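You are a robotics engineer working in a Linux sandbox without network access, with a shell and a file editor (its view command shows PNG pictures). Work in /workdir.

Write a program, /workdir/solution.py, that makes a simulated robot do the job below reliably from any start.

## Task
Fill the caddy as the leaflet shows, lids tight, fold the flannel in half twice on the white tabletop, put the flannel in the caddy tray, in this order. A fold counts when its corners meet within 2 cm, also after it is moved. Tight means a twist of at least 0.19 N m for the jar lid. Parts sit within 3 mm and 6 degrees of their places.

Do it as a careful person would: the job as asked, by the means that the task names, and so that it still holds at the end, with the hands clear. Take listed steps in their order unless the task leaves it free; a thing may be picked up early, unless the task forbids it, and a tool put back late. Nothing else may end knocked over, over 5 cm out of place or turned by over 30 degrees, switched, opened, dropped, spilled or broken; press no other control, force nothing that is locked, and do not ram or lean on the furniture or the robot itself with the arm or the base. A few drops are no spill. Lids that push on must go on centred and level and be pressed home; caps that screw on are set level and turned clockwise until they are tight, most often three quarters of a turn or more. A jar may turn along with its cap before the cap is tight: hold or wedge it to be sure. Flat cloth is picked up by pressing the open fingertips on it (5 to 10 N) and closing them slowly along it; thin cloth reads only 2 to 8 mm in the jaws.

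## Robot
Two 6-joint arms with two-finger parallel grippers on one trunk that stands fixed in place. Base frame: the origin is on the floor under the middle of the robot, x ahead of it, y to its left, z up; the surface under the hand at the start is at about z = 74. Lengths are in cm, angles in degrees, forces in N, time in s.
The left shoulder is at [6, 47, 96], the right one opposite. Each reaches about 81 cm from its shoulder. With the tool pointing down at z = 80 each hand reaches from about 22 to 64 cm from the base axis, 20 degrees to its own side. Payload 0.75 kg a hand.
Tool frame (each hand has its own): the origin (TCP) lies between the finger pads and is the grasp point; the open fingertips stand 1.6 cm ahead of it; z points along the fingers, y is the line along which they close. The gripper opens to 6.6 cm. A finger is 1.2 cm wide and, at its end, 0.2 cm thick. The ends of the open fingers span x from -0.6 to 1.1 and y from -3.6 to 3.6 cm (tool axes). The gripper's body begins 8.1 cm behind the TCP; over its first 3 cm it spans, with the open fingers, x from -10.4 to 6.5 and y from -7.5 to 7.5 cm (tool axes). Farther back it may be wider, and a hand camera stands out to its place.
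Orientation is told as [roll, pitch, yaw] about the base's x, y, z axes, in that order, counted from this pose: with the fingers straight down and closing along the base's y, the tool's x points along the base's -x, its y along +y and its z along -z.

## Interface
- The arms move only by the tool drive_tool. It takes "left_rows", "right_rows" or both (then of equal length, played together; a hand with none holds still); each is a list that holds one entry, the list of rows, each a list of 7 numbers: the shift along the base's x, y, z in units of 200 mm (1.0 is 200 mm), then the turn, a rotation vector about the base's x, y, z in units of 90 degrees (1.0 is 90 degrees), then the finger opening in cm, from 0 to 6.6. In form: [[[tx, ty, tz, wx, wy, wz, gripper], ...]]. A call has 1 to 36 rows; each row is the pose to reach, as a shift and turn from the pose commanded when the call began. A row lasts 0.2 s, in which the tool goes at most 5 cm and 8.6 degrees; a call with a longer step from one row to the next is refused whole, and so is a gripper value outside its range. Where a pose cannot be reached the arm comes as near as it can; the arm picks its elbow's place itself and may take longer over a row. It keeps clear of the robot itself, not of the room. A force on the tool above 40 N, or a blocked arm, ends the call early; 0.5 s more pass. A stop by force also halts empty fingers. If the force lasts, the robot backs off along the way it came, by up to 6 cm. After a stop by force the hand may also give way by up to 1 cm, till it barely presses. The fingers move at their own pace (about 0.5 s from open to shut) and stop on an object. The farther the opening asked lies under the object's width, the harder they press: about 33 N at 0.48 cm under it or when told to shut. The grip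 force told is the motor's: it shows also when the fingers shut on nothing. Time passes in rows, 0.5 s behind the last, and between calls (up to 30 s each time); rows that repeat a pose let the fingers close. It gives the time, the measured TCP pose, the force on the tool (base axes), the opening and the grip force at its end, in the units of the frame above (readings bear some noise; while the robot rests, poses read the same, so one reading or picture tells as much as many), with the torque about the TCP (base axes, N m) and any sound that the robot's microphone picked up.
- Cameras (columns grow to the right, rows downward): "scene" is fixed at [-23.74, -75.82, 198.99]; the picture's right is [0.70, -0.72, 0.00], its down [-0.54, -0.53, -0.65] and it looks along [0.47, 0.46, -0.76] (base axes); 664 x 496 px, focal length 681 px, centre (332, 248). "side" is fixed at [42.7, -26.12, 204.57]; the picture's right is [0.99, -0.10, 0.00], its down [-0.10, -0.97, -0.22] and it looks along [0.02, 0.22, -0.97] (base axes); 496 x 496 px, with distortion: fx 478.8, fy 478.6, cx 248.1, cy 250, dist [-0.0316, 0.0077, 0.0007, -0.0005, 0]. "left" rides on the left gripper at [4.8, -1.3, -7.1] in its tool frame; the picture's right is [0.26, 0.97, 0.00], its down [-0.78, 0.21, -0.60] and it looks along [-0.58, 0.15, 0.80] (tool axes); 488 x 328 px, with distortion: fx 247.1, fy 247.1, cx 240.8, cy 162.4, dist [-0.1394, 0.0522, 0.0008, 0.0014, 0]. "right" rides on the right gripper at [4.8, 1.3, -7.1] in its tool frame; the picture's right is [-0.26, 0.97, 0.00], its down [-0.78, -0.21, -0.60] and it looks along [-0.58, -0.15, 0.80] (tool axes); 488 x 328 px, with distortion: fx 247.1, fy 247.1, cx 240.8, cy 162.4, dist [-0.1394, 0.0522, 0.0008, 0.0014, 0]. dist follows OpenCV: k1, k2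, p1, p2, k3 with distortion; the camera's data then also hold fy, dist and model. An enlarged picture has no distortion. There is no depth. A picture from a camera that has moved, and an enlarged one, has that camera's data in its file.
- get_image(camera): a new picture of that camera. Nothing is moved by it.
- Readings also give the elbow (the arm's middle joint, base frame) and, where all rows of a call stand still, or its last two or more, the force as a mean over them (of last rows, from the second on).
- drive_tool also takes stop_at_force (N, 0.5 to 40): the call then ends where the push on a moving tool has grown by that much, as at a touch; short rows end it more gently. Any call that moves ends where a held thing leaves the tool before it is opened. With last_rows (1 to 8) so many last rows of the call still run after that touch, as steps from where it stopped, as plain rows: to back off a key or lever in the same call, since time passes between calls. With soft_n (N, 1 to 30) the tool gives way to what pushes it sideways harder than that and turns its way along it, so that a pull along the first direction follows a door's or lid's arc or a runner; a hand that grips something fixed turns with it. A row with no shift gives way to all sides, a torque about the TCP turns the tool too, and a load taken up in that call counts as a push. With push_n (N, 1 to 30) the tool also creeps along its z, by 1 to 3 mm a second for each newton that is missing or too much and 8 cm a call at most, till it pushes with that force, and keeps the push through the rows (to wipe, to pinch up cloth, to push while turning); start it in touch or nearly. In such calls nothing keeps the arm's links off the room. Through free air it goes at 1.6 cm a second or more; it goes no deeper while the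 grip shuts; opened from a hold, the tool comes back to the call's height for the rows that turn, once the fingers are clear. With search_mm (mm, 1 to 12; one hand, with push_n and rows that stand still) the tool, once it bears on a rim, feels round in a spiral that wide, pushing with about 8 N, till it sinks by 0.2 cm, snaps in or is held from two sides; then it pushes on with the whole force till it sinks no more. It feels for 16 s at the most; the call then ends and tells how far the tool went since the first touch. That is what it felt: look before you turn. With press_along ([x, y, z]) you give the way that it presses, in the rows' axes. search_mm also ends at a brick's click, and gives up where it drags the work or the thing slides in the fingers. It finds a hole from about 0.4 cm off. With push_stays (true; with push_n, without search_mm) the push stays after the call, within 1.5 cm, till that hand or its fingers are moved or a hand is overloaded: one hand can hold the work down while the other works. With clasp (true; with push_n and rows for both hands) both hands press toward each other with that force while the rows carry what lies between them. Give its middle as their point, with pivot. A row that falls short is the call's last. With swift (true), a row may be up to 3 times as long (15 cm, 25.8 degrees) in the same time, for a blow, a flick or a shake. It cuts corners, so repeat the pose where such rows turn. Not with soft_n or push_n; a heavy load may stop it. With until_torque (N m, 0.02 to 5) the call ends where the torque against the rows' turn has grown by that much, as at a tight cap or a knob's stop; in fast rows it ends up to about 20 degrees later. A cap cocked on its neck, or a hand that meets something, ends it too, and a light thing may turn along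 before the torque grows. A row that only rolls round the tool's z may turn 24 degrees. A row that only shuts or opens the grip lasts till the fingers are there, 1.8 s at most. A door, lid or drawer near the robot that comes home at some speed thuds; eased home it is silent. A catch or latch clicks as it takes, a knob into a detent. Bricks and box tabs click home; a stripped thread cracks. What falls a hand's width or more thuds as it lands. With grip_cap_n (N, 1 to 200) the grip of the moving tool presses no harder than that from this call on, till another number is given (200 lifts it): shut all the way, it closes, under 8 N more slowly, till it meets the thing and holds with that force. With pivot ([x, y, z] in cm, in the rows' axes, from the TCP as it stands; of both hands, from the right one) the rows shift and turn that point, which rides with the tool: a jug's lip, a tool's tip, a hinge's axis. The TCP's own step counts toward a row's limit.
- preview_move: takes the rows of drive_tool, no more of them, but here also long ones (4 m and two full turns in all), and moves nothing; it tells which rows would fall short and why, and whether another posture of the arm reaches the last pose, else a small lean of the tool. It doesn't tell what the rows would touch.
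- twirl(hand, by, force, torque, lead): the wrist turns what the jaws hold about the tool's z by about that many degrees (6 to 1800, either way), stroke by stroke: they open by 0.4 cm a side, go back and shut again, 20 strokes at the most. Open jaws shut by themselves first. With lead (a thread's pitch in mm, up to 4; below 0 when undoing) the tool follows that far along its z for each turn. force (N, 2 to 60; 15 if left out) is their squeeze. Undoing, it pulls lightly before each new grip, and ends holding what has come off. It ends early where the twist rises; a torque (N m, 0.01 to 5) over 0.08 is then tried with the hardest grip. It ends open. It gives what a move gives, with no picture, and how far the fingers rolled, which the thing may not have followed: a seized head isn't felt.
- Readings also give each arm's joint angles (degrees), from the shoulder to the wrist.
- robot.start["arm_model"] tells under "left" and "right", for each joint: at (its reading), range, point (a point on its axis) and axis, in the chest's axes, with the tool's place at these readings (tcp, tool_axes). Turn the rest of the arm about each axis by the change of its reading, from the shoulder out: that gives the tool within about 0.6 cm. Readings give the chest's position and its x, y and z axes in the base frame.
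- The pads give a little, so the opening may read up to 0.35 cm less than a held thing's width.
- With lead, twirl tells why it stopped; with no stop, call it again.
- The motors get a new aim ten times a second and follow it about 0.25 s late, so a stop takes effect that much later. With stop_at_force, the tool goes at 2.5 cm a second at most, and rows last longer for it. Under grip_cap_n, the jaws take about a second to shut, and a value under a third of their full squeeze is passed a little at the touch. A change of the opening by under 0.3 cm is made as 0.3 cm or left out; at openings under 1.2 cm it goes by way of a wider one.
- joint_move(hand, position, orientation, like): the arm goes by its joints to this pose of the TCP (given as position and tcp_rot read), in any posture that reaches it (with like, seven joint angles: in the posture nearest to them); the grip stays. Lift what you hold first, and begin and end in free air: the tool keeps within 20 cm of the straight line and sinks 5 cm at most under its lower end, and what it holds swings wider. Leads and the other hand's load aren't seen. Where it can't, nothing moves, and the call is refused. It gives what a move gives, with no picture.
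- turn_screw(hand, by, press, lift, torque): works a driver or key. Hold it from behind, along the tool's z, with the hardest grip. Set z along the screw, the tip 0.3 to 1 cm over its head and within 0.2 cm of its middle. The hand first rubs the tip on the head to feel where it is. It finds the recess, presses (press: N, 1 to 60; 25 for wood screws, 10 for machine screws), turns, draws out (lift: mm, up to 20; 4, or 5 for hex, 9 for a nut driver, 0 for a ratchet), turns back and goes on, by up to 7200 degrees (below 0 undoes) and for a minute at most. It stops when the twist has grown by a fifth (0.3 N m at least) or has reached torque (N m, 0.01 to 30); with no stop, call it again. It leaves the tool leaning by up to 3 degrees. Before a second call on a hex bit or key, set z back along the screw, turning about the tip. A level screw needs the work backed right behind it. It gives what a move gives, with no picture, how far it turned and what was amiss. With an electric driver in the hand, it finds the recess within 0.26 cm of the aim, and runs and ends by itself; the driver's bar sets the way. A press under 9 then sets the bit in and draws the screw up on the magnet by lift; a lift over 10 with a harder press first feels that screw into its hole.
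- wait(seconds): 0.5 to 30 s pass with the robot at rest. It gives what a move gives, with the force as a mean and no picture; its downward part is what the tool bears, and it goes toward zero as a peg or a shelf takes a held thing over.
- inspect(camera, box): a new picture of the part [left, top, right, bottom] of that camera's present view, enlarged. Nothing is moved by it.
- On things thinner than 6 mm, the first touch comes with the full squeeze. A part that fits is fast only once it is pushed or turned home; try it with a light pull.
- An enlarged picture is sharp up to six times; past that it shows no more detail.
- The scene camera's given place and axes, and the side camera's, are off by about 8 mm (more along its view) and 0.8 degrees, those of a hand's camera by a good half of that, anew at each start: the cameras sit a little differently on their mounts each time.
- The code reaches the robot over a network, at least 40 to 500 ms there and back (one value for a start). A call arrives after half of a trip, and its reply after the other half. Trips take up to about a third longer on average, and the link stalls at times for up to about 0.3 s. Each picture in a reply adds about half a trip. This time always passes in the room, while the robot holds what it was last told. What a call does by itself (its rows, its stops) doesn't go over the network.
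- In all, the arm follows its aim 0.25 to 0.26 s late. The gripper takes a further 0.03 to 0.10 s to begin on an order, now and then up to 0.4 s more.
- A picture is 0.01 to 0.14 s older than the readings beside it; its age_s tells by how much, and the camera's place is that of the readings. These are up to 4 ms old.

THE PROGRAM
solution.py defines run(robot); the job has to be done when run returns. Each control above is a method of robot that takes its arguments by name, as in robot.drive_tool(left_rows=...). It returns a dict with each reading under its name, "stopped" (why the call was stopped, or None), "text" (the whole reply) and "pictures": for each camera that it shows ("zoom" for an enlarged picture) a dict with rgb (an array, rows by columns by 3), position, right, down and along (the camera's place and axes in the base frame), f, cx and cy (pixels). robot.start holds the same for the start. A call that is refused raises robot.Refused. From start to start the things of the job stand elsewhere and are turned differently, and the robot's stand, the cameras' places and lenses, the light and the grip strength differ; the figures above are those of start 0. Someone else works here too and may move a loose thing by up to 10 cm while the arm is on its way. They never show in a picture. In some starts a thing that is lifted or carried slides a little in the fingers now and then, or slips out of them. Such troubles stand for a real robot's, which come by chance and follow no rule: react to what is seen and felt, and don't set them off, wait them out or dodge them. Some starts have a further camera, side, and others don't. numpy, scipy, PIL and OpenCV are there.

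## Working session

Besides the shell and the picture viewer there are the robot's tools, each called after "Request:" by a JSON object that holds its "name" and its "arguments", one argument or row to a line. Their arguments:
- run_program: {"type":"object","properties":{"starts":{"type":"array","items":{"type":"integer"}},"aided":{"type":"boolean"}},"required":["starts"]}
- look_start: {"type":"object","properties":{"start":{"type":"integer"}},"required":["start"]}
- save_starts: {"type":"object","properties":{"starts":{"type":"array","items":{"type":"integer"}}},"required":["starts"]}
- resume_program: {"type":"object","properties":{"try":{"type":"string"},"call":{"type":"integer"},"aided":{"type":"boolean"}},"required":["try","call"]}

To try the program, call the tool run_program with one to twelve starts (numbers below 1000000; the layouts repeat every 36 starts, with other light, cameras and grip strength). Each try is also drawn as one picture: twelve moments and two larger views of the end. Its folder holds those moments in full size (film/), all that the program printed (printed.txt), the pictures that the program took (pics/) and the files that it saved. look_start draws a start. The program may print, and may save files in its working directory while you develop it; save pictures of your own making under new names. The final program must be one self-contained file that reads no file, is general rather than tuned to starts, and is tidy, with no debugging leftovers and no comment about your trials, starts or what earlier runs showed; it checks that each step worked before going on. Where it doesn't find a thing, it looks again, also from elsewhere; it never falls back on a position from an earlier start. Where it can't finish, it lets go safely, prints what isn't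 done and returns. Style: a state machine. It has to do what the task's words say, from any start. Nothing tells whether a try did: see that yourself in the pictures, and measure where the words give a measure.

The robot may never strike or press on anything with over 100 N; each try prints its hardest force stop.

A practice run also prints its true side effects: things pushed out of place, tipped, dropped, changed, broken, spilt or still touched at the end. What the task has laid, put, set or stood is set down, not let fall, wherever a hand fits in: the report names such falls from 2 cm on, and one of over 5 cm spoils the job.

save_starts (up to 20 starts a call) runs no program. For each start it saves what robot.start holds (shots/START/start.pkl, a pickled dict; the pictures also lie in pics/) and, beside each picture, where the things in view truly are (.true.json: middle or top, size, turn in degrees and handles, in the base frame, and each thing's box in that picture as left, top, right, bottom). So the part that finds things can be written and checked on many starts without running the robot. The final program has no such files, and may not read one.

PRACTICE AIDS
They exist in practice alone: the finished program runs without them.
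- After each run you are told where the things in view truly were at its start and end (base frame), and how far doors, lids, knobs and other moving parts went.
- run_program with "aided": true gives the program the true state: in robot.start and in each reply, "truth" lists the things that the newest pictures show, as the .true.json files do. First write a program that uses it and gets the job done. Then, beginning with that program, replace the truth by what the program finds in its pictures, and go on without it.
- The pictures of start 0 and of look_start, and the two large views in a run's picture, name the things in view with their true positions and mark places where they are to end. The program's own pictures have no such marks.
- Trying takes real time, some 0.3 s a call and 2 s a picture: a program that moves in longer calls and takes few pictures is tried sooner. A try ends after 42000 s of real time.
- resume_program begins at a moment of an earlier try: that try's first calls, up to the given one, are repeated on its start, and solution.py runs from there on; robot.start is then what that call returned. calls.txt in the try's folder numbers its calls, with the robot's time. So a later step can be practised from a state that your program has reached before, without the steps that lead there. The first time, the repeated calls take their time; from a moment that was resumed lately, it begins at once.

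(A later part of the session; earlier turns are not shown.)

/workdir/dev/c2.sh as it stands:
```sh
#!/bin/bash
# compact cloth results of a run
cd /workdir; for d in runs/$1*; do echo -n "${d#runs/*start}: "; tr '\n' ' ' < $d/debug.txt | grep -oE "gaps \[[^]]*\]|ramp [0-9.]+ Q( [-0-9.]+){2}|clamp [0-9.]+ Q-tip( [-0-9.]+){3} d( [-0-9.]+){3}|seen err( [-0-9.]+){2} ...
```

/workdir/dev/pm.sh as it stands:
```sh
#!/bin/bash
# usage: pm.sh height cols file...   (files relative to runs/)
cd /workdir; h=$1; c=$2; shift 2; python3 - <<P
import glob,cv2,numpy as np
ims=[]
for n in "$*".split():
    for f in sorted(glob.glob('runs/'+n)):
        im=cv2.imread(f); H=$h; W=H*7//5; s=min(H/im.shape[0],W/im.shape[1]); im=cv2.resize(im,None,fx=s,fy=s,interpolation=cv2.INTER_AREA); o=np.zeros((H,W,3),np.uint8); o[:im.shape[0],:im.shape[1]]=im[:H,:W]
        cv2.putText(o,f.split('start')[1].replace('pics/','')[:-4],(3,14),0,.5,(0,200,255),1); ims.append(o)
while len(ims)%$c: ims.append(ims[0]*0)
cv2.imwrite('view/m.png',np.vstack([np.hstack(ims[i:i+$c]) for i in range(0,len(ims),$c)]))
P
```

```bash
cd /workdir; ls runs/173_start10062 | grep -v "^[0-9]"; grep -n "UNDER_FOLD =\|UNDER_END =" runs/161_start10021/solution.py; dev/c2.sh 161; dev/c2.sh 162; dev/c2.sh 172;  dev/c2.sh 173; sed -n 66,90p dev/show.py
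```

```text
back.jpg
calls.txt
clamp.jpg
debug.txt
end.jpg
film
film.png
grip.jpg
hang.jpg
laid.jpg
log.pkl
lside1.jpg
lside2.jpg
lslid1.jpg
lslid2.jpg
pics
printed.txt
ramp.jpg
scoop.jpg
slid.jpg
solution.py
tray.jpg
under.jpg
1998:    UNDER_FOLD = ((9.5, -1.2), (6.3, 1.2), (2.2, 4.6), (2.2, 2.7), (3.7, 3.5))
10021: gaps [0.2 0.5]|ramp 0.27 Q -0.1 1.5|clamp 0.24 Q-tip -2.5 -2.0 2.1 d 0.0 -0.1 0.2|seen err -0.1 -0.0|Q-tip 0.3 -1.9 2.6 Emoved 1.4 0.9|end 1.49 Q-E -0.4 0.9 0.4|scoop 0.48|AGAIN|true 9.7 10.3 10.9 10.9|TRAY [1. 0.] (-1, 0, 0) UNCURL -30.0 |tray 1.42|
10022: gaps [0.2 0.5]|ramp 0.28 Q -0.1 1.1|clamp 0.24 Q-tip -2.0 -2.6 2.3 d 0.2 0.3 0.5|seen err -0.8 0.2|Q-tip 1.1 -2.5 2.9 Emoved 0.7 0.5|end 1.14 Q-E 0.2 0.4 0.4|scoop 0.37|true 9.3 10.2 10.3 10.3|TRAY [1. 0.] (-1, 0, 0) UNCURL -22.0 |tray 1.73|
10023: TROUBLE 211|TROUBLE 363|gaps [0.2 0.4]|ramp 0.26 Q -0.1 1.8|clamp 0.26 Q-tip -2.4 -2.2 2.1 d 0.0 -0.1 0.2|seen err -0.1 0.1|Q-tip 0.3 -2.0 2.6 Emoved 0.9 1.0|end 1.62 Q-E -0.5 0.4 0.9|scoop 0.39|true 8.5 9.5 10.1 10.3|TRAY [ 1. -0.] (-1, 0, 0) UNCURL -30.0 |tray 1.10|
10024: gaps [0.2 0.5]|ramp 0.26 Q -0.1 1.9|clamp 0.26 Q-tip -3.1 -1.8 2.5 d 0.0 -0.4 0.2|seen err 0.3 0.2|Q-tip -0.2 -1.9 2.9 Emoved 0.8 0.9|end 1.09 Q-E -0.5 0.3 0.5|scoop 0.42|true 7.8 9.4 9.9 10.3|TRAY [-1. -0.] (-1, 0, 0) UNCURL -30.0 |tray 1.35|
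10025: TROUBLE 77|gaps [0.7 0.9]|ramp 0.26 Q 0.1 2.1|clamp 0.22 Q-tip -1.9 -0.1 2.1 d 0.1 -0.6 0.2|seen err -0.6 -0.5|Q-tip 1.0 -0.4 2.8 Emoved 0.9 0.7|end 2.55 Q-E 0.4 2.2 0.5|scoop 0.33|true 9.1 9.9 9.9 9.9|TRAY [-1. 0.] (-1, 0, 0) UNCURL -30.0 |tray 2.40|
10026: TROUBLE 174|gaps [0.2 0.3]|ramp 0.23 Q 0.0 1.4|clamp 0.27 Q-tip -2.6 -1.9 2.3 d 0.0 0.0 0.2|seen err -0.1 -0.1|Q-tip 0.1 -1.9 2.9 Emoved 1.1 0.7|end 0.94 Q-E -0.2 0.5 0.5|scoop 0.42|true 9.0 9.7 10.3 10.4|TRAY [-1. 0.] (-1, 0, 0) UNCURL -30.0 |tray 1.00|
10027: TROUBLE 102|gaps [0.2 0.4]|ramp 0.25 Q -0.1 1.7|clamp 0.25 Q-tip -2.7 -2.4 2.1 d 0.0 0.0 0.2|seen err 0.3 0.7|Q-tip -0.0 -2.4 2.6 Emoved 1.2 0.9|end 1.55 Q-E -0.3 1.2 0.4|scoop 0.39|true 9.0 9.7 10.5 10.5|TRAY [1. 0.] (-1, 0, 0) UNCURL -30.0 |tray 1.90|
10028: TROUBLE 350|TROUBLE 421|TROUBLE 428|TROUBLE 435|
10029: gaps [0.3 0.5]|ramp 0.26 Q -0.0 1.9|clamp 0.24 Q-tip -2.4 -1.2 2.2 d 0.0 -0.4 0.3|seen err 0.0 -0.5|Q-tip 0.1 -1.2 2.7 Emoved 1.1 0.8|end 1.22 Q-E -0.2 0.9 0.5|scoop 0.36|true 9.2 9.9 10.6 10.5|TRAY [-1. -0.] (-1, 0, 0) UNCURL -14.0 |tray 1.82|
10030: gaps [0.3 0.6]|ramp 0.25 Q 0.0 2.0|clamp 0.25 Q-tip -2.7 -1.3 2.6 d 0.0 0.3 -0.2|seen err -0.4 -0.2|Q-tip 0.3 -1.4 3.1 Emoved 1.0 0.6|end 1.19 Q-E -0.6 0.6 0.4|scoop 0.50|AGAIN|true 8.7 9.6 10.5 10.5|TRAY [1. 0.] (-1, 0, 0) UNCURL -30.0 |tray 0.95|
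10031: gaps [0.3 0.5]|ramp 0.22 Q -0.2 1.8|clamp 0.24 Q-tip -2.1 -1.6 2.0 d 0.0 0.0 0.2|seen err -0.5 -0.0|Q-tip 0.9 -1.9 2.5 Emoved 0.8 0.9|end 1.68 Q-E -0.4 1.1 0.5|scoop 0.41|true 8.6 9.3 10.2 10.4|TRAY [-1. -0.] (-1, 0, 0) UNCURL -30.0 |tray 1.46|
10032: gaps [0.2 0.6]|ramp 0.22 Q -0.6 0.9|clamp 0.22 Q-tip -1.7 -4.1 0.9 d 0.0 0.0 0.6|TROUBLE 538|TROUBLE 557|TROUBLE 564|TROUBLE 589|
10033: TROUBLE 419|TROUBLE 426|TROUBLE 433|TROUBLE 440|TROUBLE 447|TROUBLE 454|
10034: gaps [0.4 1. ]|ramp 0.27 Q 0.1 2.1|clamp 0.23 Q-tip -2.8 -1.5 2.2 d 0.0 -0.6 0.5|seen err 0.2 0.7|Q-tip 0.2 -2.2 2.6 Emoved 1.0 0.8|end 1.35 Q-E 0.3 1.0 0.5|scoop 0.34|true 9.1 9.9 10.1 10.1|TRAY [-1. -0.] (-1, 0, 0) UNCURL -30.0 |tray 1.08|
10035: TROUBLE 256|TROUBLE 326|gaps [0.3 0.6]|ramp 0.26 Q -0.1 1.6|clamp 0.26 Q-tip -3.0 -1.1 2.6 d 0.2 -0.3 0.2|seen err 0.7 -0.0|Q-tip -0.6 -1.1 2.7 Emoved 1.0 0.8|end 1.32 Q-E 0.0 1.0 0.5|scoop 0.38|true 8.8 9.3 9.9 9.9|TRAY [ 1. -0.] (-1, 0, 0) UNCURL -30.0 |tray 1.31|
10036: gaps [0.3 0.5]|TROUBLE 533|gaps [0.2 0.5]|TROUBLE 566|gaps [0.2 0.3]|ramp 0.34 Q -0.2 0.7|clamp 0.27 Q-tip -2.9 -1.1 2.4 d -0.1 0.0 0.4|seen err 0.4 -0.2|Q-tip -0.1 -1.0 2.7 Emoved 1.0 0.8|end 1.97 Q-E -0.9 0.9 1.0|scoop 0.42|true 7.6 10.1 10.1 10.4|TRAY [-1. 0.] (-1, 0, 0) UNCURL -30.0 |tray 3.27|
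10037: gaps [0.2 0.5]|ramp 0.22 Q -0.3 2.1|clamp 0.22 Q-tip -3.5 -1.6 2.2 d -0.1 0.5 0.4|seen err 0.6 1.0|Q-tip -0.4 -2.2 2.8 Emoved 1.1 1.5|end 0.95 Q-E -0.6 0.3 0.2|scoop 0.42|true 8.0 9.8 10.1 10.5|TRAY [-1. -0.] (-1, 0, 0) UNCURL -30.0 |tray 1.79|
10038: TROUBLE 57|gaps [0.3 0.6]|ramp 0.24 Q 0.0 2.2|clamp 0.24 Q-tip -3.6 -1.5 2.9 d 0.0 0.0 0.2|seen err 0.4 0.4|Q-tip -0.2 -1.4 3.6 Emoved 0.5 0.3|end 1.63 Q-E 0.6 1.2 0.4|scoop 0.36|true 9.7 10.4 10.6 10.4|TRAY [-1. 0.] (-1, 0, 0) UNCURL -30.0 |tray 1.77|
10039: TROUBLE 244|TROUBLE 274|TROUBLE 304|TROUBLE 334|TROUBLE 364|TROUBLE 394|
10040: TROUBLE 98|TROUBLE 178|TROUBLE 258|TROUBLE 337|TROUBLE 402|TROUBLE 482|
10041: TROUBLE 416|gaps [0.3 0.7]|ramp 0.25 Q -0.1 0.3|clamp 0.22 Q-tip -2.6 -0.9 2.4 d -0.2 0.2 0.4|seen err -0.2 -0.1|Q-tip 0.2 -1.2 2.9 Emoved 1.3 1.6|end 3.20 Q-E -2.1 -0.5 1.2|scoop 0.40|true 6.3 7.9 9.9 10.5|TRAY [ 1. -0.] (-1, 0, 0) UNCURL -30.0 |tray 1.84|
10042: gaps [0.2 0.8]|ramp 0.26 Q -0.0 1.8|clamp 0.26 Q-tip -2.6 -1.2 2.3 d 0.1 -0.3 0.2|seen err 0.3 -0.4|Q-tip -0.2 -1.6 2.3 Emoved 1.0 0.9|end 1.41 Q-E -0.2 0.8 0.4|scoop 0.50|AGAIN|true 9.1 10.1 11.0 10.8|TRAY [1. 0.] (-1, 0, 0) UNCURL -22.0 |tray 1.35|
10043: gaps [0.2 0.5]|ramp 0.23 Q 0.0 1.2|clamp 0.27 Q-tip -2.9 -1.2 2.1 d 0.1 0.3 0.2|seen err 0.4 0.2|Q-tip -0.1 -1.2 2.7 Emoved 0.9 0.6|end 1.61 Q-E -0.2 1.1 0.4|scoop 0.46|true 8.8 9.7 10.5 10.5|TRAY [-1. -0.] (-1, 0, 0) UNCURL -30.0 |tray 1.51|
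10044: gaps [0.5 1. ]|ramp 0.24 Q 0.2 2.1|clamp 0.24 Q-tip -2.6 -0.9 2.3 d 0.2 -0.5 0.4|seen err 0.3 -0.3|Q-tip 0.2 -1.3 2.7 Emoved 0.9 0.7|end 1.18 Q-E 0.5 0.8 0.4|scoop 0.35|true 9.0 9.8 10.0 9.8|TRAY [-1. -0.] (-1, 0, 0) UNCURL -30.0 |tray 2.68|
10045: TROUBLE 81|TROUBLE 88|TROUBLE 95|TROUBLE 102|TROUBLE 109|TROUBLE 116|
10046: TROUBLE 109|TROUBLE 161|TROUBLE 236|TROUBLE 288|TROUBLE 338|TROUBLE 389|
10047: gaps [0.3 0.4]|ramp 0.21 Q -0.7 2.2|clamp 0.32 Q-tip -0.3 -1.7 0.8 d -2.6 -1.0 2.1|seen err -0.6 0.4|Q-tip 1.0 -1.4 0.7 Emoved 0.5 0.7|end 4.88 Q-E -2.3 0.1 2.4|scoop 0.32|true 7.1 9.6 10.3 10.3|TRAY [-1. 0.] (-1, 0, 0) |tray 2.68|
10048: gaps [0.3 0.5]|ramp 0.25 Q -0.4 2.4|clamp 0.22 Q-tip -2.2 -2.9 1.8 d -0.1 -0.1 0.3|seen err -0.2 0.3|Q-tip 0.7 -3.0 2.3 Emoved 1.5 1.5|end 1.07 Q-E 0.1 -0.5 0.5|scoop 0.39|true 8.8 9.8 10.0 10.1|TRAY [-1. -0.] (-1, 0, 0) UNCURL -30.0 |tray 1.82|
10049: gaps [0.5 0.7]|ramp 0.25 Q 0.0 2.4|clamp 0.23 Q-tip -2.6 -2.0 1.9 d 0.0 -0.3 0.2|seen err 0.4 -0.1|Q-tip 0.1 -2.6 2.2 Emoved 0.6 0.4|end 1.24 Q-E 0.2 -0.5 0.5|scoop 0.34|true 8.7 9.6 9.9 9.9|TRAY [-1. 0.] (-1, 0, 0) UNCURL -30.0 |tray 0.81|
10050: gaps [0.6 1.3]|ramp 0.24 Q 0.2 2.2|clamp 0.24 Q-tip -2.4 -1.1 2.5 d -0.3 0.8 -0.4|seen err -0.2 -0.4|Q-tip 0.4 -1.3 2.8 Emoved 1.2 1.0|end 1.05 Q-E -0.2 0.5 0.4|scoop 0.32|true 8.7 10.0 10.3 10.2|TRAY [-1. 0.] (-1, 0, 0) UNCURL -14.0 |tray 1.12|
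10051: gaps [0.4 0.4]|TROUBLE 647|gaps [0.4 0.5]|TROUBLE 675|gaps [0.4 0.5]|TROUBLE 715|gaps [0.4 0.4]|TROUBLE 743|gaps [0.4 0.5]|ramp 0.22 Q -1.9 2.5|clamp 0.24 Q-tip -1.1 -1.5 1.3 d -0.2 -0.3 0.6|seen err 0.0 -4.0|Q-tip -0.4 -2.3 0.8 Emoved 0.4 0.2|seen err -1.0 -3.5|Q-tip -0.2 -2.4 0.8 Emoved 0.2 0.2|TROUBLE 816|TROUBLE 830|
10052: gaps [0.3 0.4]|ramp 0.26 Q 0.0 2.4|clamp 0.30 Q-tip -1.2 -2.1 1.1 d -2.4 -0.8 1.9|seen err -0.2 -0.1|Q-tip 0.5 -1.8 1.1 Emoved 1.1 1.0|end 2.94 Q-E -1.3 -0.4 1.1|scoop 0.30|true 7.7 10.0 10.6 10.7|TRAY [-1. 0.] (-1, 0, 0) UNCURL -30.0 |tray 2.95|
10053: TROUBLE 127|TROUBLE 153|TROUBLE 175|TROUBLE 197|TROUBLE 219|TROUBLE 246|
10054: TROUBLE 74|gaps [0.2 0.4]|ramp 0.24 Q -0.4 2.4|clamp 0.27 Q-tip -1.9 -2.0 1.4 d -2.3 -0.8 2.0|seen err 0.3 0.2|Q-tip 0.0 -1.8 1.5 Emoved 0.6 0.5|end 2.98 Q-E -1.2 -0.6 1.2|scoop 0.31|true 7.6 9.4 10.4 10.5|TRAY [-1. -0.] (-1, 0, 0) UNCURL -14.0 |tray 3.06|
10055: gaps [0.2 0.3]|TROUBLE 494|gaps [0.2 0.4]|ramp 0.24 Q -1.1 2.5|clamp 0.18 Q-tip -2.0 -0.9 -0.1 d 0.8 -0.7 2.3|seen err 0.8 -3.6|Q-tip -4.2 4.2 0.4 Emoved 0.7 0.2|seen err -0.5 1.5|Q-tip -4.6 2.3 1.0 Emoved 0.6 0.6|end 16.46 Q-E -7.9 5.8 2.6|scoop 0.54|AGAIN|TRAY [-1. -0.] (-1, 0, 0) UNCURL -30.0 |tray 16.03|
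10056: gaps [0.6 1.3]|ramp 0.24 Q -0.4 2.4|clamp 0.27 Q-tip -2.2 -1.7 2.1 d 0.0 0.7 -0.4|seen err 0.0 -0.1|Q-tip 0.3 -2.1 1.9 Emoved 0.8 1.1|end 1.60 Q-E -0.9 -0.7 0.4|scoop 0.33|true 8.6 10.0 10.8 10.6|TRAY [-1. -0.] (-1, 0, 0) |tray 1.23|
10057: gaps [0.3 0.4]|ramp 0.26 Q -0.7 3.0|clamp 0.22 Q-tip -2.6 -2.6 2.1 d -0.2 -0.1 0.4|seen err 0.2 -0.1|Q-tip 0.3 -2.3 2.5 Emoved 0.5 0.7|end 1.56 Q-E 1.1 -0.5 0.4|scoop 0.34|true 9.3 10.3 9.9 9.9|TRAY [ 1. -0.] (-1, 0, 0) UNCURL -30.0 |tray 1.41|
10058: TROUBLE 192|TROUBLE 240|TROUBLE 292|TROUBLE 353|TROUBLE 401|TROUBLE 534|
10059: gaps [0.3 0.5]|ramp 0.24 Q -0.4 3.2|clamp 0.24 Q-tip -2.3 -2.3 2.1 d -0.3 -0.1 0.4|seen err -0.2 0.2|Q-tip 0.4 -2.1 2.7 Emoved 0.7 0.9|end 1.64 Q-E 0.1 -0.5 0.7|scoop 0.45|true 8.7 9.8 9.7 9.8|TRAY [ 1. -0.] (-1, 0, 0) UNCURL -30.0 |tray 0.88|
10060: gaps [0.7 1.1]|ramp 0.23 Q -0.2 3.6|clamp 0.23 Q-tip -2.1 -2.1 1.5 d -3.4 -3.0 2.7|seen err 0.3 0.1|Q-tip -0.1 -1.6 2.1 Emoved 0.7 0.7|end 4.47 Q-E -0.6 -0.6 1.4|scoop 0.33|true 7.5 10.4 10.8 10.4|TRAY [-1. -0.] (-1, 0, 0) UNCURL -30.0 |tray 3.88|TROUBLE 583|TROUBLE 590|TROUBLE 597|TROUBLE 604|TROUBLE 611|TROUBLE 618|
10061: TROUBLE 113|TROUBLE 144|TROUBLE 170|TROUBLE 198|TROUBLE 228|TROUBLE 251|
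10062: gaps [0.3 0.5]|ramp 0.27 Q -0.3 3.1|clamp 0.29 Q-tip -1.7 -2.3 1.7 d -2.4 -1.0 2.2|seen err -0.1 -0.2|Q-tip 0.4 -2.0 1.7 Emoved -0.1 0.0|end 3.74 Q-E -0.3 -0.6 1.1|scoop 0.46|true 8.3 11.2 10.6 10.5|TRAY [-1. -0.] (-1, 0, 0) UNCURL -30.0 |tray 3.18|
10063: TROUBLE 91|TROUBLE 346|TROUBLE 450|TROUBLE 552|TROUBLE 655|TROUBLE 761|TROUBLE 866|
10064: gaps [0.3 0.5]|ramp 0.26 Q -0.2 3.4|clamp 0.26 Q-tip -2.2 -2.0 1.7 d -0.2 -0.2 0.5|seen err 0.4 -0.5|Q-tip 0.1 -2.0 1.7 Emoved 1.2 1.5|end 2.40 Q-E -1.0 -0.9 0.6|scoop 0.48|AGAIN|true 9.6 11.3 11.9 11.9|TRAY [-1. 0.] (-1, 0, 0) UNCURL -30.0 |tray 1.69|
10065: gaps [0.2 0.5]|ramp 0.27 Q -0.1 2.9|clamp 0.27 Q-tip -1.9 -1.6 2.0 d -0.1 -0.2 0.3|seen err -0.2 -0.7|Q-tip 0.4 -1.8 2.3 Emoved 1.0 0.3|end 1.27 Q-E -0.6 -0.4 0.5|scoop 0.48|AGAIN|true 9.9 11.0 11.6 11.5|TRAY [-1. 0.] (-1, 0, 0) |tray 0.78|
10066: TROUBLE 203|gaps [0.4 0.4]|ramp 0.24 Q -0.6 2.8|clamp 0.24 Q-tip -2.7 -1.7 3.0 d -0.2 0.0 0.4|seen err -0.4 -0.1|Q-tip 0.3 -1.9 3.2 Emoved 0.3 0.4|end 1.71 Q-E 0.1 -0.5 0.4|scoop 0.36|true 8.1 9.8 9.8 9.9|TRAY [1. 0.] (-1, 0, 0) UNCURL -30.0 |tray 1.57|
10067: gaps [0.2 0.6]|ramp 0.26 Q -0.5 3.2|clamp 0.22 Q-tip -2.1 -2.5 2.3 d -0.3 0.0 0.4|seen err -0.7 -0.3|Q-tip 0.8 -2.2 2.6 Emoved 0.3 0.8|end 1.40 Q-E 0.2 -0.8 0.5|scoop 0.36|true 8.5 10.3 10.4 10.2|TRAY [-1. 0.] (-1, 0, 0) UNCURL -30.0 |tray 1.97|
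10068: gaps [0.2 0.7]|ramp 0.24 Q -0.3 2.9|clamp 0.24 Q-tip -2.3 -2.8 2.0 d -0.1 -0.1 0.4|seen err 0.1 0.7|Q-tip 0.4 -3.0 2.5 Emoved 0.9 0.8|end 1.14 Q-E 0.4 -0.2 0.4|scoop 0.42|true 9.0 10.0 10.0 9.9|TRAY [-1. 0.] (-1, 0, 0) UNCURL -30.0 |tray 0.95|
def spy_slide(me,arm):
    robot=me.rig.robot
    if arm.side=='left':
        me.nl=getattr(me,'nl',0)+1; jpg('lslid%d'%me.nl,me.eyes.look('right',arm.tip-2*UP,6)); jpg('lside%d'%me.nl,me.eyes.look('left')); return
    if 'flannel' not in getattr(robot,'truth',{}): return
    C0=np.array(robot.truth['flannel']['own_corners']); zoom(me,'slid' if me.rig.left.grip>1 else 'under',arm.side); C=np.array(robot.truth['flannel']['own_corners'])
    _dbg.write(' | slid moved %s'%(C-C0)[np.argsort(-C[:,2]),:2].round(1).tolist())
def spy_strip(me,arm):
    jpg('strip',me.eyes.look(arm.side)); T=getattr(me.rig.robot,'truth',{})
    dbg('STRIP',arm.force,arm.place,T.get('flannel',{}).get('own_corners'))
```

```bash
cd /workdir; dev/pm.sh 250 4 173_start10062/{grip,ramp,under,clamp}.jpg 173_start10060/{grip,ramp,under,clamp}.jpg 173_start10068/{grip,ramp,under,clamp}.jpg 161_start10026/{grip,ramp,under,clamp}.jpg
```

```text
(no output)
```

View /workdir/view/m.png

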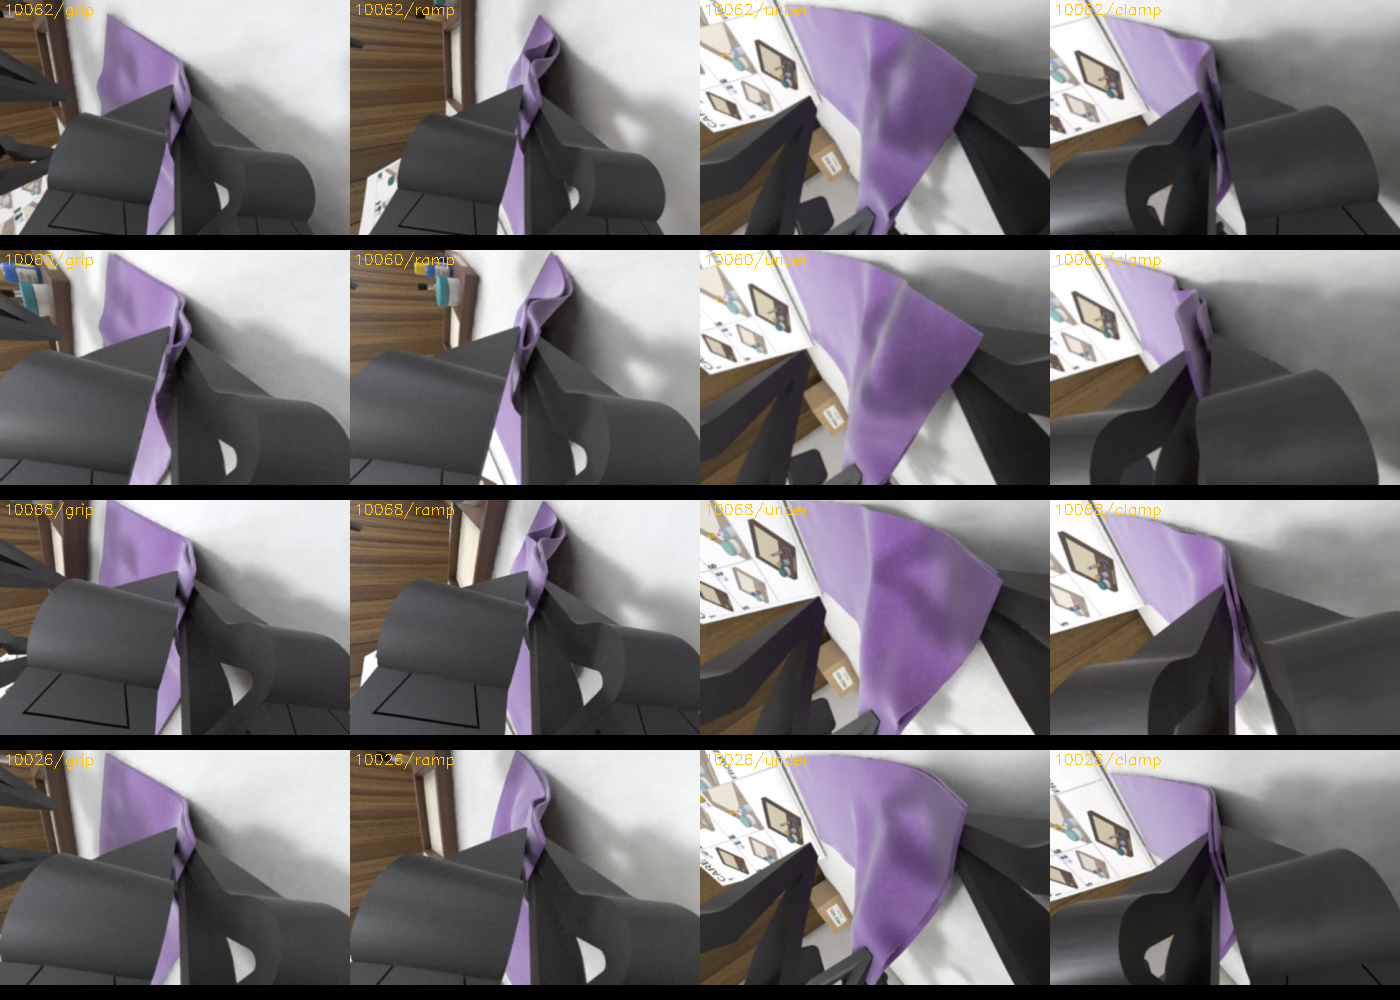

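```bash
cd /workdir; dev/pm.sh 330 3 173_start10062/{lside1,lside2,lslid2}.jpg 173_start10060/{lside1,lside2,lslid2}.jpg 173_start10068/{lside1,lside2,lslid2}.jpg 161_start10026/slid.jpg 161_start10027/slid.jpg 162_start10041/slid.jpg
```

```text
(no output)
```

View /workdir/view/m.png

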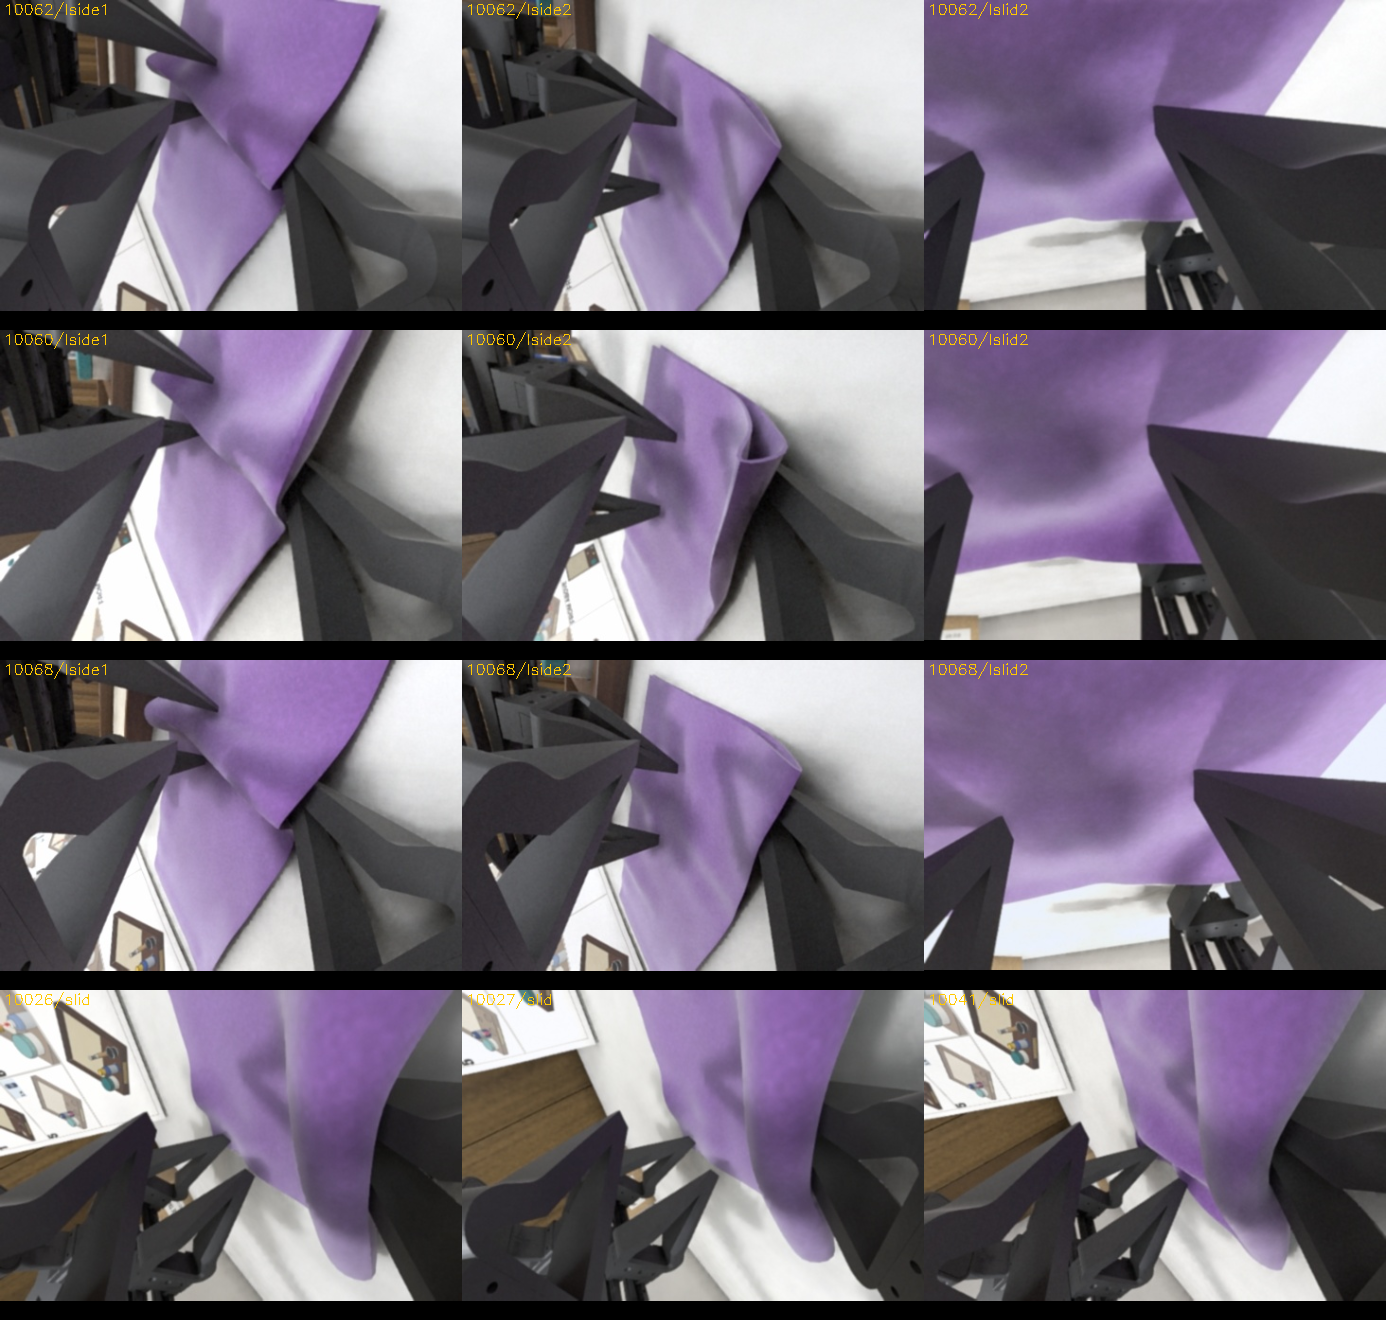

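```bash
cd /workdir; f(){ sed -n '/^def fingertips_at/,/^class Stower/p' $1; }; diff <(f runs/162_start10036/solution.py) <(f runs/172_start10047/solution.py)
```

```text
304c304
<     UNDER_FOLD = ((9.5, -1.2), (6.3, 1.2), (2.2, 4.6), (2.2, 2.7), (3.7, 3.5))
---
>     UNDER_FOLD = ((7.8, -1.2), (6.8, 1.7), (2.2, 4.2), (2.2, 2.7), (3.7, 3.5))
310,311c310,311
<     SINKING = (RISING[-1], (9.0, 7.3, 58, -42, 8.7, 6.3, 26, 0), (3.2, 2.6, 54, -80, 4.2, 2.2, 30, 0),
<                (2.2, 0.8, 50, -90, 3.2, 0.8, 30, 0))
---
>     SINKING = (RISING[-1], (8.6, 7.3, 58, -42, 8.1, 6.3, 26, 0), (3.1, 2.6, 54, -80, 3.8, 2.2, 30, 0),
>                (2.1, 0.8, 50, -90, 2.9, 0.8, 30, 0))
314,315c314,316
<     OVERHANG = 1.7
<     insets = (12.1, 2.1)
---
>     OVERHANG = 2.2
>     insets = (12.0, 2.0)
>     MISS = 1.0
372c373
<                                                       for a, c in ((-0.6, 7.2), (2, 6.8), (3, 8), (3, 10.5))])
---
>                                                       for a, c in ((-0.6, 7.2), (2, 6.8), (3, 8), (3, 10.7))])
411c412
<         """How and where the right hand holds the strip down while the left one gets under its fold."""
---
>         """How and where the right hand bears on the strip while the left one gets under its fold."""
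414c415,435
<                 strip.corners[1] + 4.5 * along + 9.5 * across + 0.2 * UP)
---
>                 strip.corners[1] + 7.0 * along + 8.0 * across + 0.2 * UP)
> 
>     def slide_fingers(self, arm, hold, width):
>         self.play({arm: [hold[arm]] * 8}, {arm: np.linspace(arm.grip, width, 7)[1:]})
> 
>     def steps_from_arch(self, hold, points):
>         """The left fingertip's steps through the points, once the right hand has spread the arch flat again."""
>         spy_slide(self, self.rig.left)  #dbg
>         self.slide_fingers(self.rig.right, hold, Arm.OPEN)
>         yield from np.diff(points, axis=0)
> 
>     def corner_seen(self, origin, axes, expected):
>         """Where the right camera sees a corner on the origin's level, along two axes that point out of the corner."""
>         view = self.eyes.look("right")
>         cloth = cv2.morphologyEx(np.uint8(view.material("purple") > 0.5), cv2.MORPH_OPEN, np.ones((3, 3), np.uint8))
>         places = (view.on_level(np.argwhere(cloth)[:, ::-1], origin[2]) - origin) @ np.transpose(axes)
>         places = places[length(places - expected) < 4.5]
>         if not len(places):
>             raise Trouble("the flannel's open corners are not in sight")
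>         dbg('CORNER', places[(places @ (1.0, 0.35)).argmax()])  #dbg
>         return places[(places @ (1.0, 0.35)).argmax()]
417,429c438,443
<         """The steps that take the right fingertip, under the strip's end, up to the open corners that it sees."""
<         arm = self.rig.right
<         for _ in range(3):
<             view = self.eyes.look(arm.side)
<             cloth = cv2.morphologyEx(np.uint8(view.material("purple") > 0.5), cv2.MORPH_OPEN, np.ones((3, 3), np.uint8))
<             tip = min((carry(arm.pose, TIP + (0, side * arm.width / 2, 0)) for side in (-1, 1)), key=lambda p: p[2])
<             places = (view.on_level(np.argwhere(cloth)[:, ::-1], TABLE_Z + 2.3) - tip) @ np.array([-along, across]).T
<             places = places[length(places - 2.5) < 4.5]
<             if not len(places):
<                 raise Trouble("the flannel's corners are not on the finger")
<             overhang = places[(places @ (1.0, 0.35)).argmax(), 1]
<             dbg('CORNER', places[(places @ (1.0, 0.35)).argmax()])  #dbg
<             if overhang < self.OVERHANG + 0.3:
---
>         """The steps that take the right fingertip, under the strip's end, up to the open corners."""
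>         left, right = self.rig.arms
>         for _ in range(4):
>             tip = min((carry(right.pose, TIP + (0, side * right.width / 2, 0)) for side in (-1, 1)), key=lambda p: p[2])
>             overhang = self.corner_seen(at_height(tip, TABLE_Z + 2.3), (-along, across), (2.8, self.OVERHANG))[1]
>             if overhang < self.OVERHANG + 0.4:
431,433c445,447
<             yield min(overhang - self.OVERHANG, 1.3) * across
<         inset = np.clip(overhang, 0.0, self.OVERHANG + 0.3) + 0.4
<         self.insets = (inset + length(self.rig.left.tip - tip) + 0.1, inset)
---
>             yield min(0.8 * (overhang - self.OVERHANG), 1.2) * across
>         inset = 0.75 * np.clip(overhang, 0.0, self.OVERHANG + 0.4) - 0.25
>         self.insets = (inset + length(left.tip - tip) + 0.4, inset)
439c453
<         Its fingertip slides partly toward the robot, for straight ahead it would dig into the table.
---
>         It goes in through an arch, which the right fingers push up across the strip.
450,451c464,466
<         hold, _ = self.land({right: self.pinning_place(strip)}, 4.0, 3.0)
<         self.slip_under(left, across, points[:-1], 5.0, 58, 1.5)
---
>         hold, _ = self.land({right: self.pinning_place(strip)}, 5.8, 5.0)
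>         self.slide_fingers(right, hold, 3.2)
>         self.slip_under(left, across, points[:2], 5.0, 58, 1.0, self.steps_from_arch(hold, points[1:-1]))
472,473c487,491
<     def fold_strip(self, strip):
<         """The second fold. Returns where the packet should lie."""
---
>     def lay_page(self, strip, amends):
>         """Lower the turned end onto the far end, beyond it by the amends.
> 
>         Returns the strip as aimed at, and by how much the open corners would fall short of those below.
>         """
474a493,503
>         strip = Outline(self.look_down(right, strip, (LEFT,), 9.0).corners + amends)
>         spy_fold(self, 'seen', strip)  #dbg
>         rig.move_all(self.page_poses(strip, self.SINKING[0]), 0.8, touching=True)
>         self.turn_page(strip, self.SINKING, (4, 8, 4))
>         spy_fold(self, 'laid', self.page_poses(strip, self.SINKING[-1]))  #dbg
>         axes = np.array([-strip.inward(LEFT), np.cross(UP, strip.inward(LEFT))])
>         wanted = np.array([4.0, self.insets[1] + 0.35])
>         return strip, (self.corner_seen(right.tip - UP, axes, wanted) - wanted) * (1.0, 0.6) @ axes
> 
>     def fold_strip(self, strip):
>         """The second fold; the end is raised and laid anew if its corners miss. Returns where the packet should lie."""
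476c505
<         rig.move_all(self.page_poses(strip, self.LIFTED), 1.0, touching=True)
---
>         self.rig.move_all(self.page_poses(strip, self.LIFTED), 1.0, touching=True)
479c508
<         rig.move_all(self.page_poses(strip, self.DRAWN), 1.0, touching=True)
---
>         self.rig.move_all(self.page_poses(strip, self.DRAWN), 1.0, touching=True)
482,486c511,514
<         strip = self.look_down(right, strip, (LEFT,), 9.0)
<         spy_fold(self, 'seen', strip)  #dbg
<         rig.move_all(self.page_poses(strip, self.SINKING[0]), 0.8, touching=True)
<         self.turn_page(strip, self.SINKING, (4, 8, 4))
<         spy_fold(self, 'laid', self.page_poses(strip, self.SINKING[-1]))  #dbg
---
>         strip, miss = self.lay_page(strip, 0.0)
>         if length(miss) > self.MISS and self.fits(self.page_demands(Outline(strip.corners + miss)), [], 20, -3.0):
>             self.turn_page(strip, self.SINKING[::-1], (4, 8, 4))
>             strip, _ = self.lay_page(strip, 0.8 * np.clip(miss, -1.5, 1.5))
```

```bash
cd /workdir; for r in 161_start1002{1,2,3,4,6,7} 172_start100{47,48,49,52,54} 173_start100{57,59,60,62,64,68}; do echo -n "$r "; grep -aoE "SLID right.*|SCOOP right.*" runs/$r/debug.txt | head -4 | sed 's/  */ /g' | tr '\n' '|' | cut -c1-230; echo; done
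```

```text
161_start10021 SLID right [ 2.6 8.6 -7.3] [-0.02 -0.05 -0.04]|SCOOP right 0.41 0.24|SLID right [ -6.2 -11.3 9.9] [ 0.21 -0.21 0.06]|SCOOP right 0.42 0.44|

161_start10022 SLID right [ 3.3 15.5 -7.9] [ 0.03 -0.07 0.01]|SCOOP right 0.34 0.24|SLID right [ -5.7 -13.7 5.5] [0.08 0.1 0.08]|SCOOP right 0.32 0.38|

161_start10023 SLID right [ 1.7 8.2 -7.4] [-0.04 -0.19 -0.13]|SCOOP right 0.11 0.26|SLID right [-4.9 -9.9 5.4] [-0.09 0.1 0. ]|SCOOP right 0.13 0.36|

161_start10024 SLID right [ 1.9 9.7 -7.1] [-0.11 -0.09 -0.07]|SCOOP right -0.0 0.26|SLID right [ -4.9 -11.6 5.2] [ 0.08 0.01 -0.02]|SCOOP right -0.0 0.42|

161_start10026 SLID right [ 1.7 8.8 -5.7] [ 0.26 -0.43 -0.02]|SCOOP right 0.08 0.27|SLID right [ -5.8 -10.4 7.8] [ 0.26 -0.11 0.02]|SCOOP right 0.08 0.42|

161_start10027 SLID right [ 2.4 9.7 -6.8] [-0.11 -0.21 -0.13]|SCOOP right 0.26 0.25|SLID right [ -4.9 -12.9 6.5] [0.08 0.01 0.03]|SCOOP right 0.29 0.36|

172_start10047 SLID right [ 3.5 10.5 -8.8] [-0.03 -0.16 -0.17]|SLID right [ 2.6 12.2 -7.1] [ 0.07 -0.18 -0.14]|SLID right [ 3.4 11.2 -8.4] [ 0.12 -0.17 -0.18]|SCOOP right 0.11 0.32|

172_start10048 SLID right [ 2.9 9.1 -7.4] [-0.08 -0.12 0. ]|SCOOP right 0.42 0.22|SLID right [ -5.3 -10.8 6.2] [-0.22 0.03 0.03]|SCOOP right 0.42 0.37|

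172_start10049 SLID right [ 2.5 12.2 -7. ] [ 0.01 -0.26 -0.05]|SCOOP right 0.16 0.23|SLID right [ -6.1 -13.3 7.5] [ 0.28 -0.29 0.04]|SCOOP right 0.21 0.34|

172_start10052 SLID right [ 2.5 10.3 -6.6] [-0.18 -0.08 -0.16]|SLID right [ 2.1 10.9 -7.8] [ 0.01 -0.01 -0.03]|SCOOP right 0.29 0.3|SLID right [ -4.5 -11.1 5.9] [0.02 0.18 0.01]|

172_start10054 SLID right [ 2.3 12.6 -8. ] [-0.07 -0.12 -0.15]|SLID right [ 2.1 12.7 -7.2] [-0.14 -0.03 -0.1 ]|SLID right [ 3.2 11.2 -7.7] [-0.16 0.03 -0.09]|SCOOP right 0.04 0.27|

173_start10057 SLID right [ 1.5 8. -5.8] [-0.17 -0.12 -0.11]|SCOOP right 0.35 0.22|SLID right [ -3.8 -10.6 4.1] [-0.12 0.18 -0.04]|SCOOP right 0.37 0.34|

173_start10059 SLID right [ 0.7 10.4 -6.5] [-0.04 -0.16 -0.08]|SLID right [ 2. 9.8 -5.7] [ 0.04 -0.23 -0.06]|SCOOP right 0.04 0.24|SLID right [ -6. -11.7 6.7] [ 0.27 -0.2 0.03]|

173_start10060 SLID right [ 2.3 9.8 -7.2] [-0.17 -0.05 -0.05]|SCOOP right 0.05 0.23|SLID right [ -4.8 -11.7 6.3] [-0.07 0.07 0.02]|SCOOP right 0.05 0.33|

173_start10062 SLID right [ 2. 8. -7.3] [-0.07 -0.15 -0.12]|SLID right [ 2. 7.2 -6.6] [-0.06 -0.15 -0.21]|SCOOP right 0.08 0.29|SLID right [-3.5 -9.7 3.8] [-0.06 0.04 0. ]|

173_start10064 SLID right [ 1.6 6.7 -6.8] [ 0.01 -0.2 -0.07]|SCOOP right 0.42 0.26|SLID right [-3.7 -7.1 6.6] [0.02 0.06 0.05]|SCOOP right 0.46 0.48|

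173_start10068 SLID right [ 2.9 13.6 -7.3] [ 0.01 -0.12 0.01]|SLID right [ 2. 12.9 -8. ] [-0.02 -0.2 0.03]|SCOOP right 0.48 0.24|SLID right [ -6.5 -14.1 7.3] [ 0.24 -0.05 0.08]|
```

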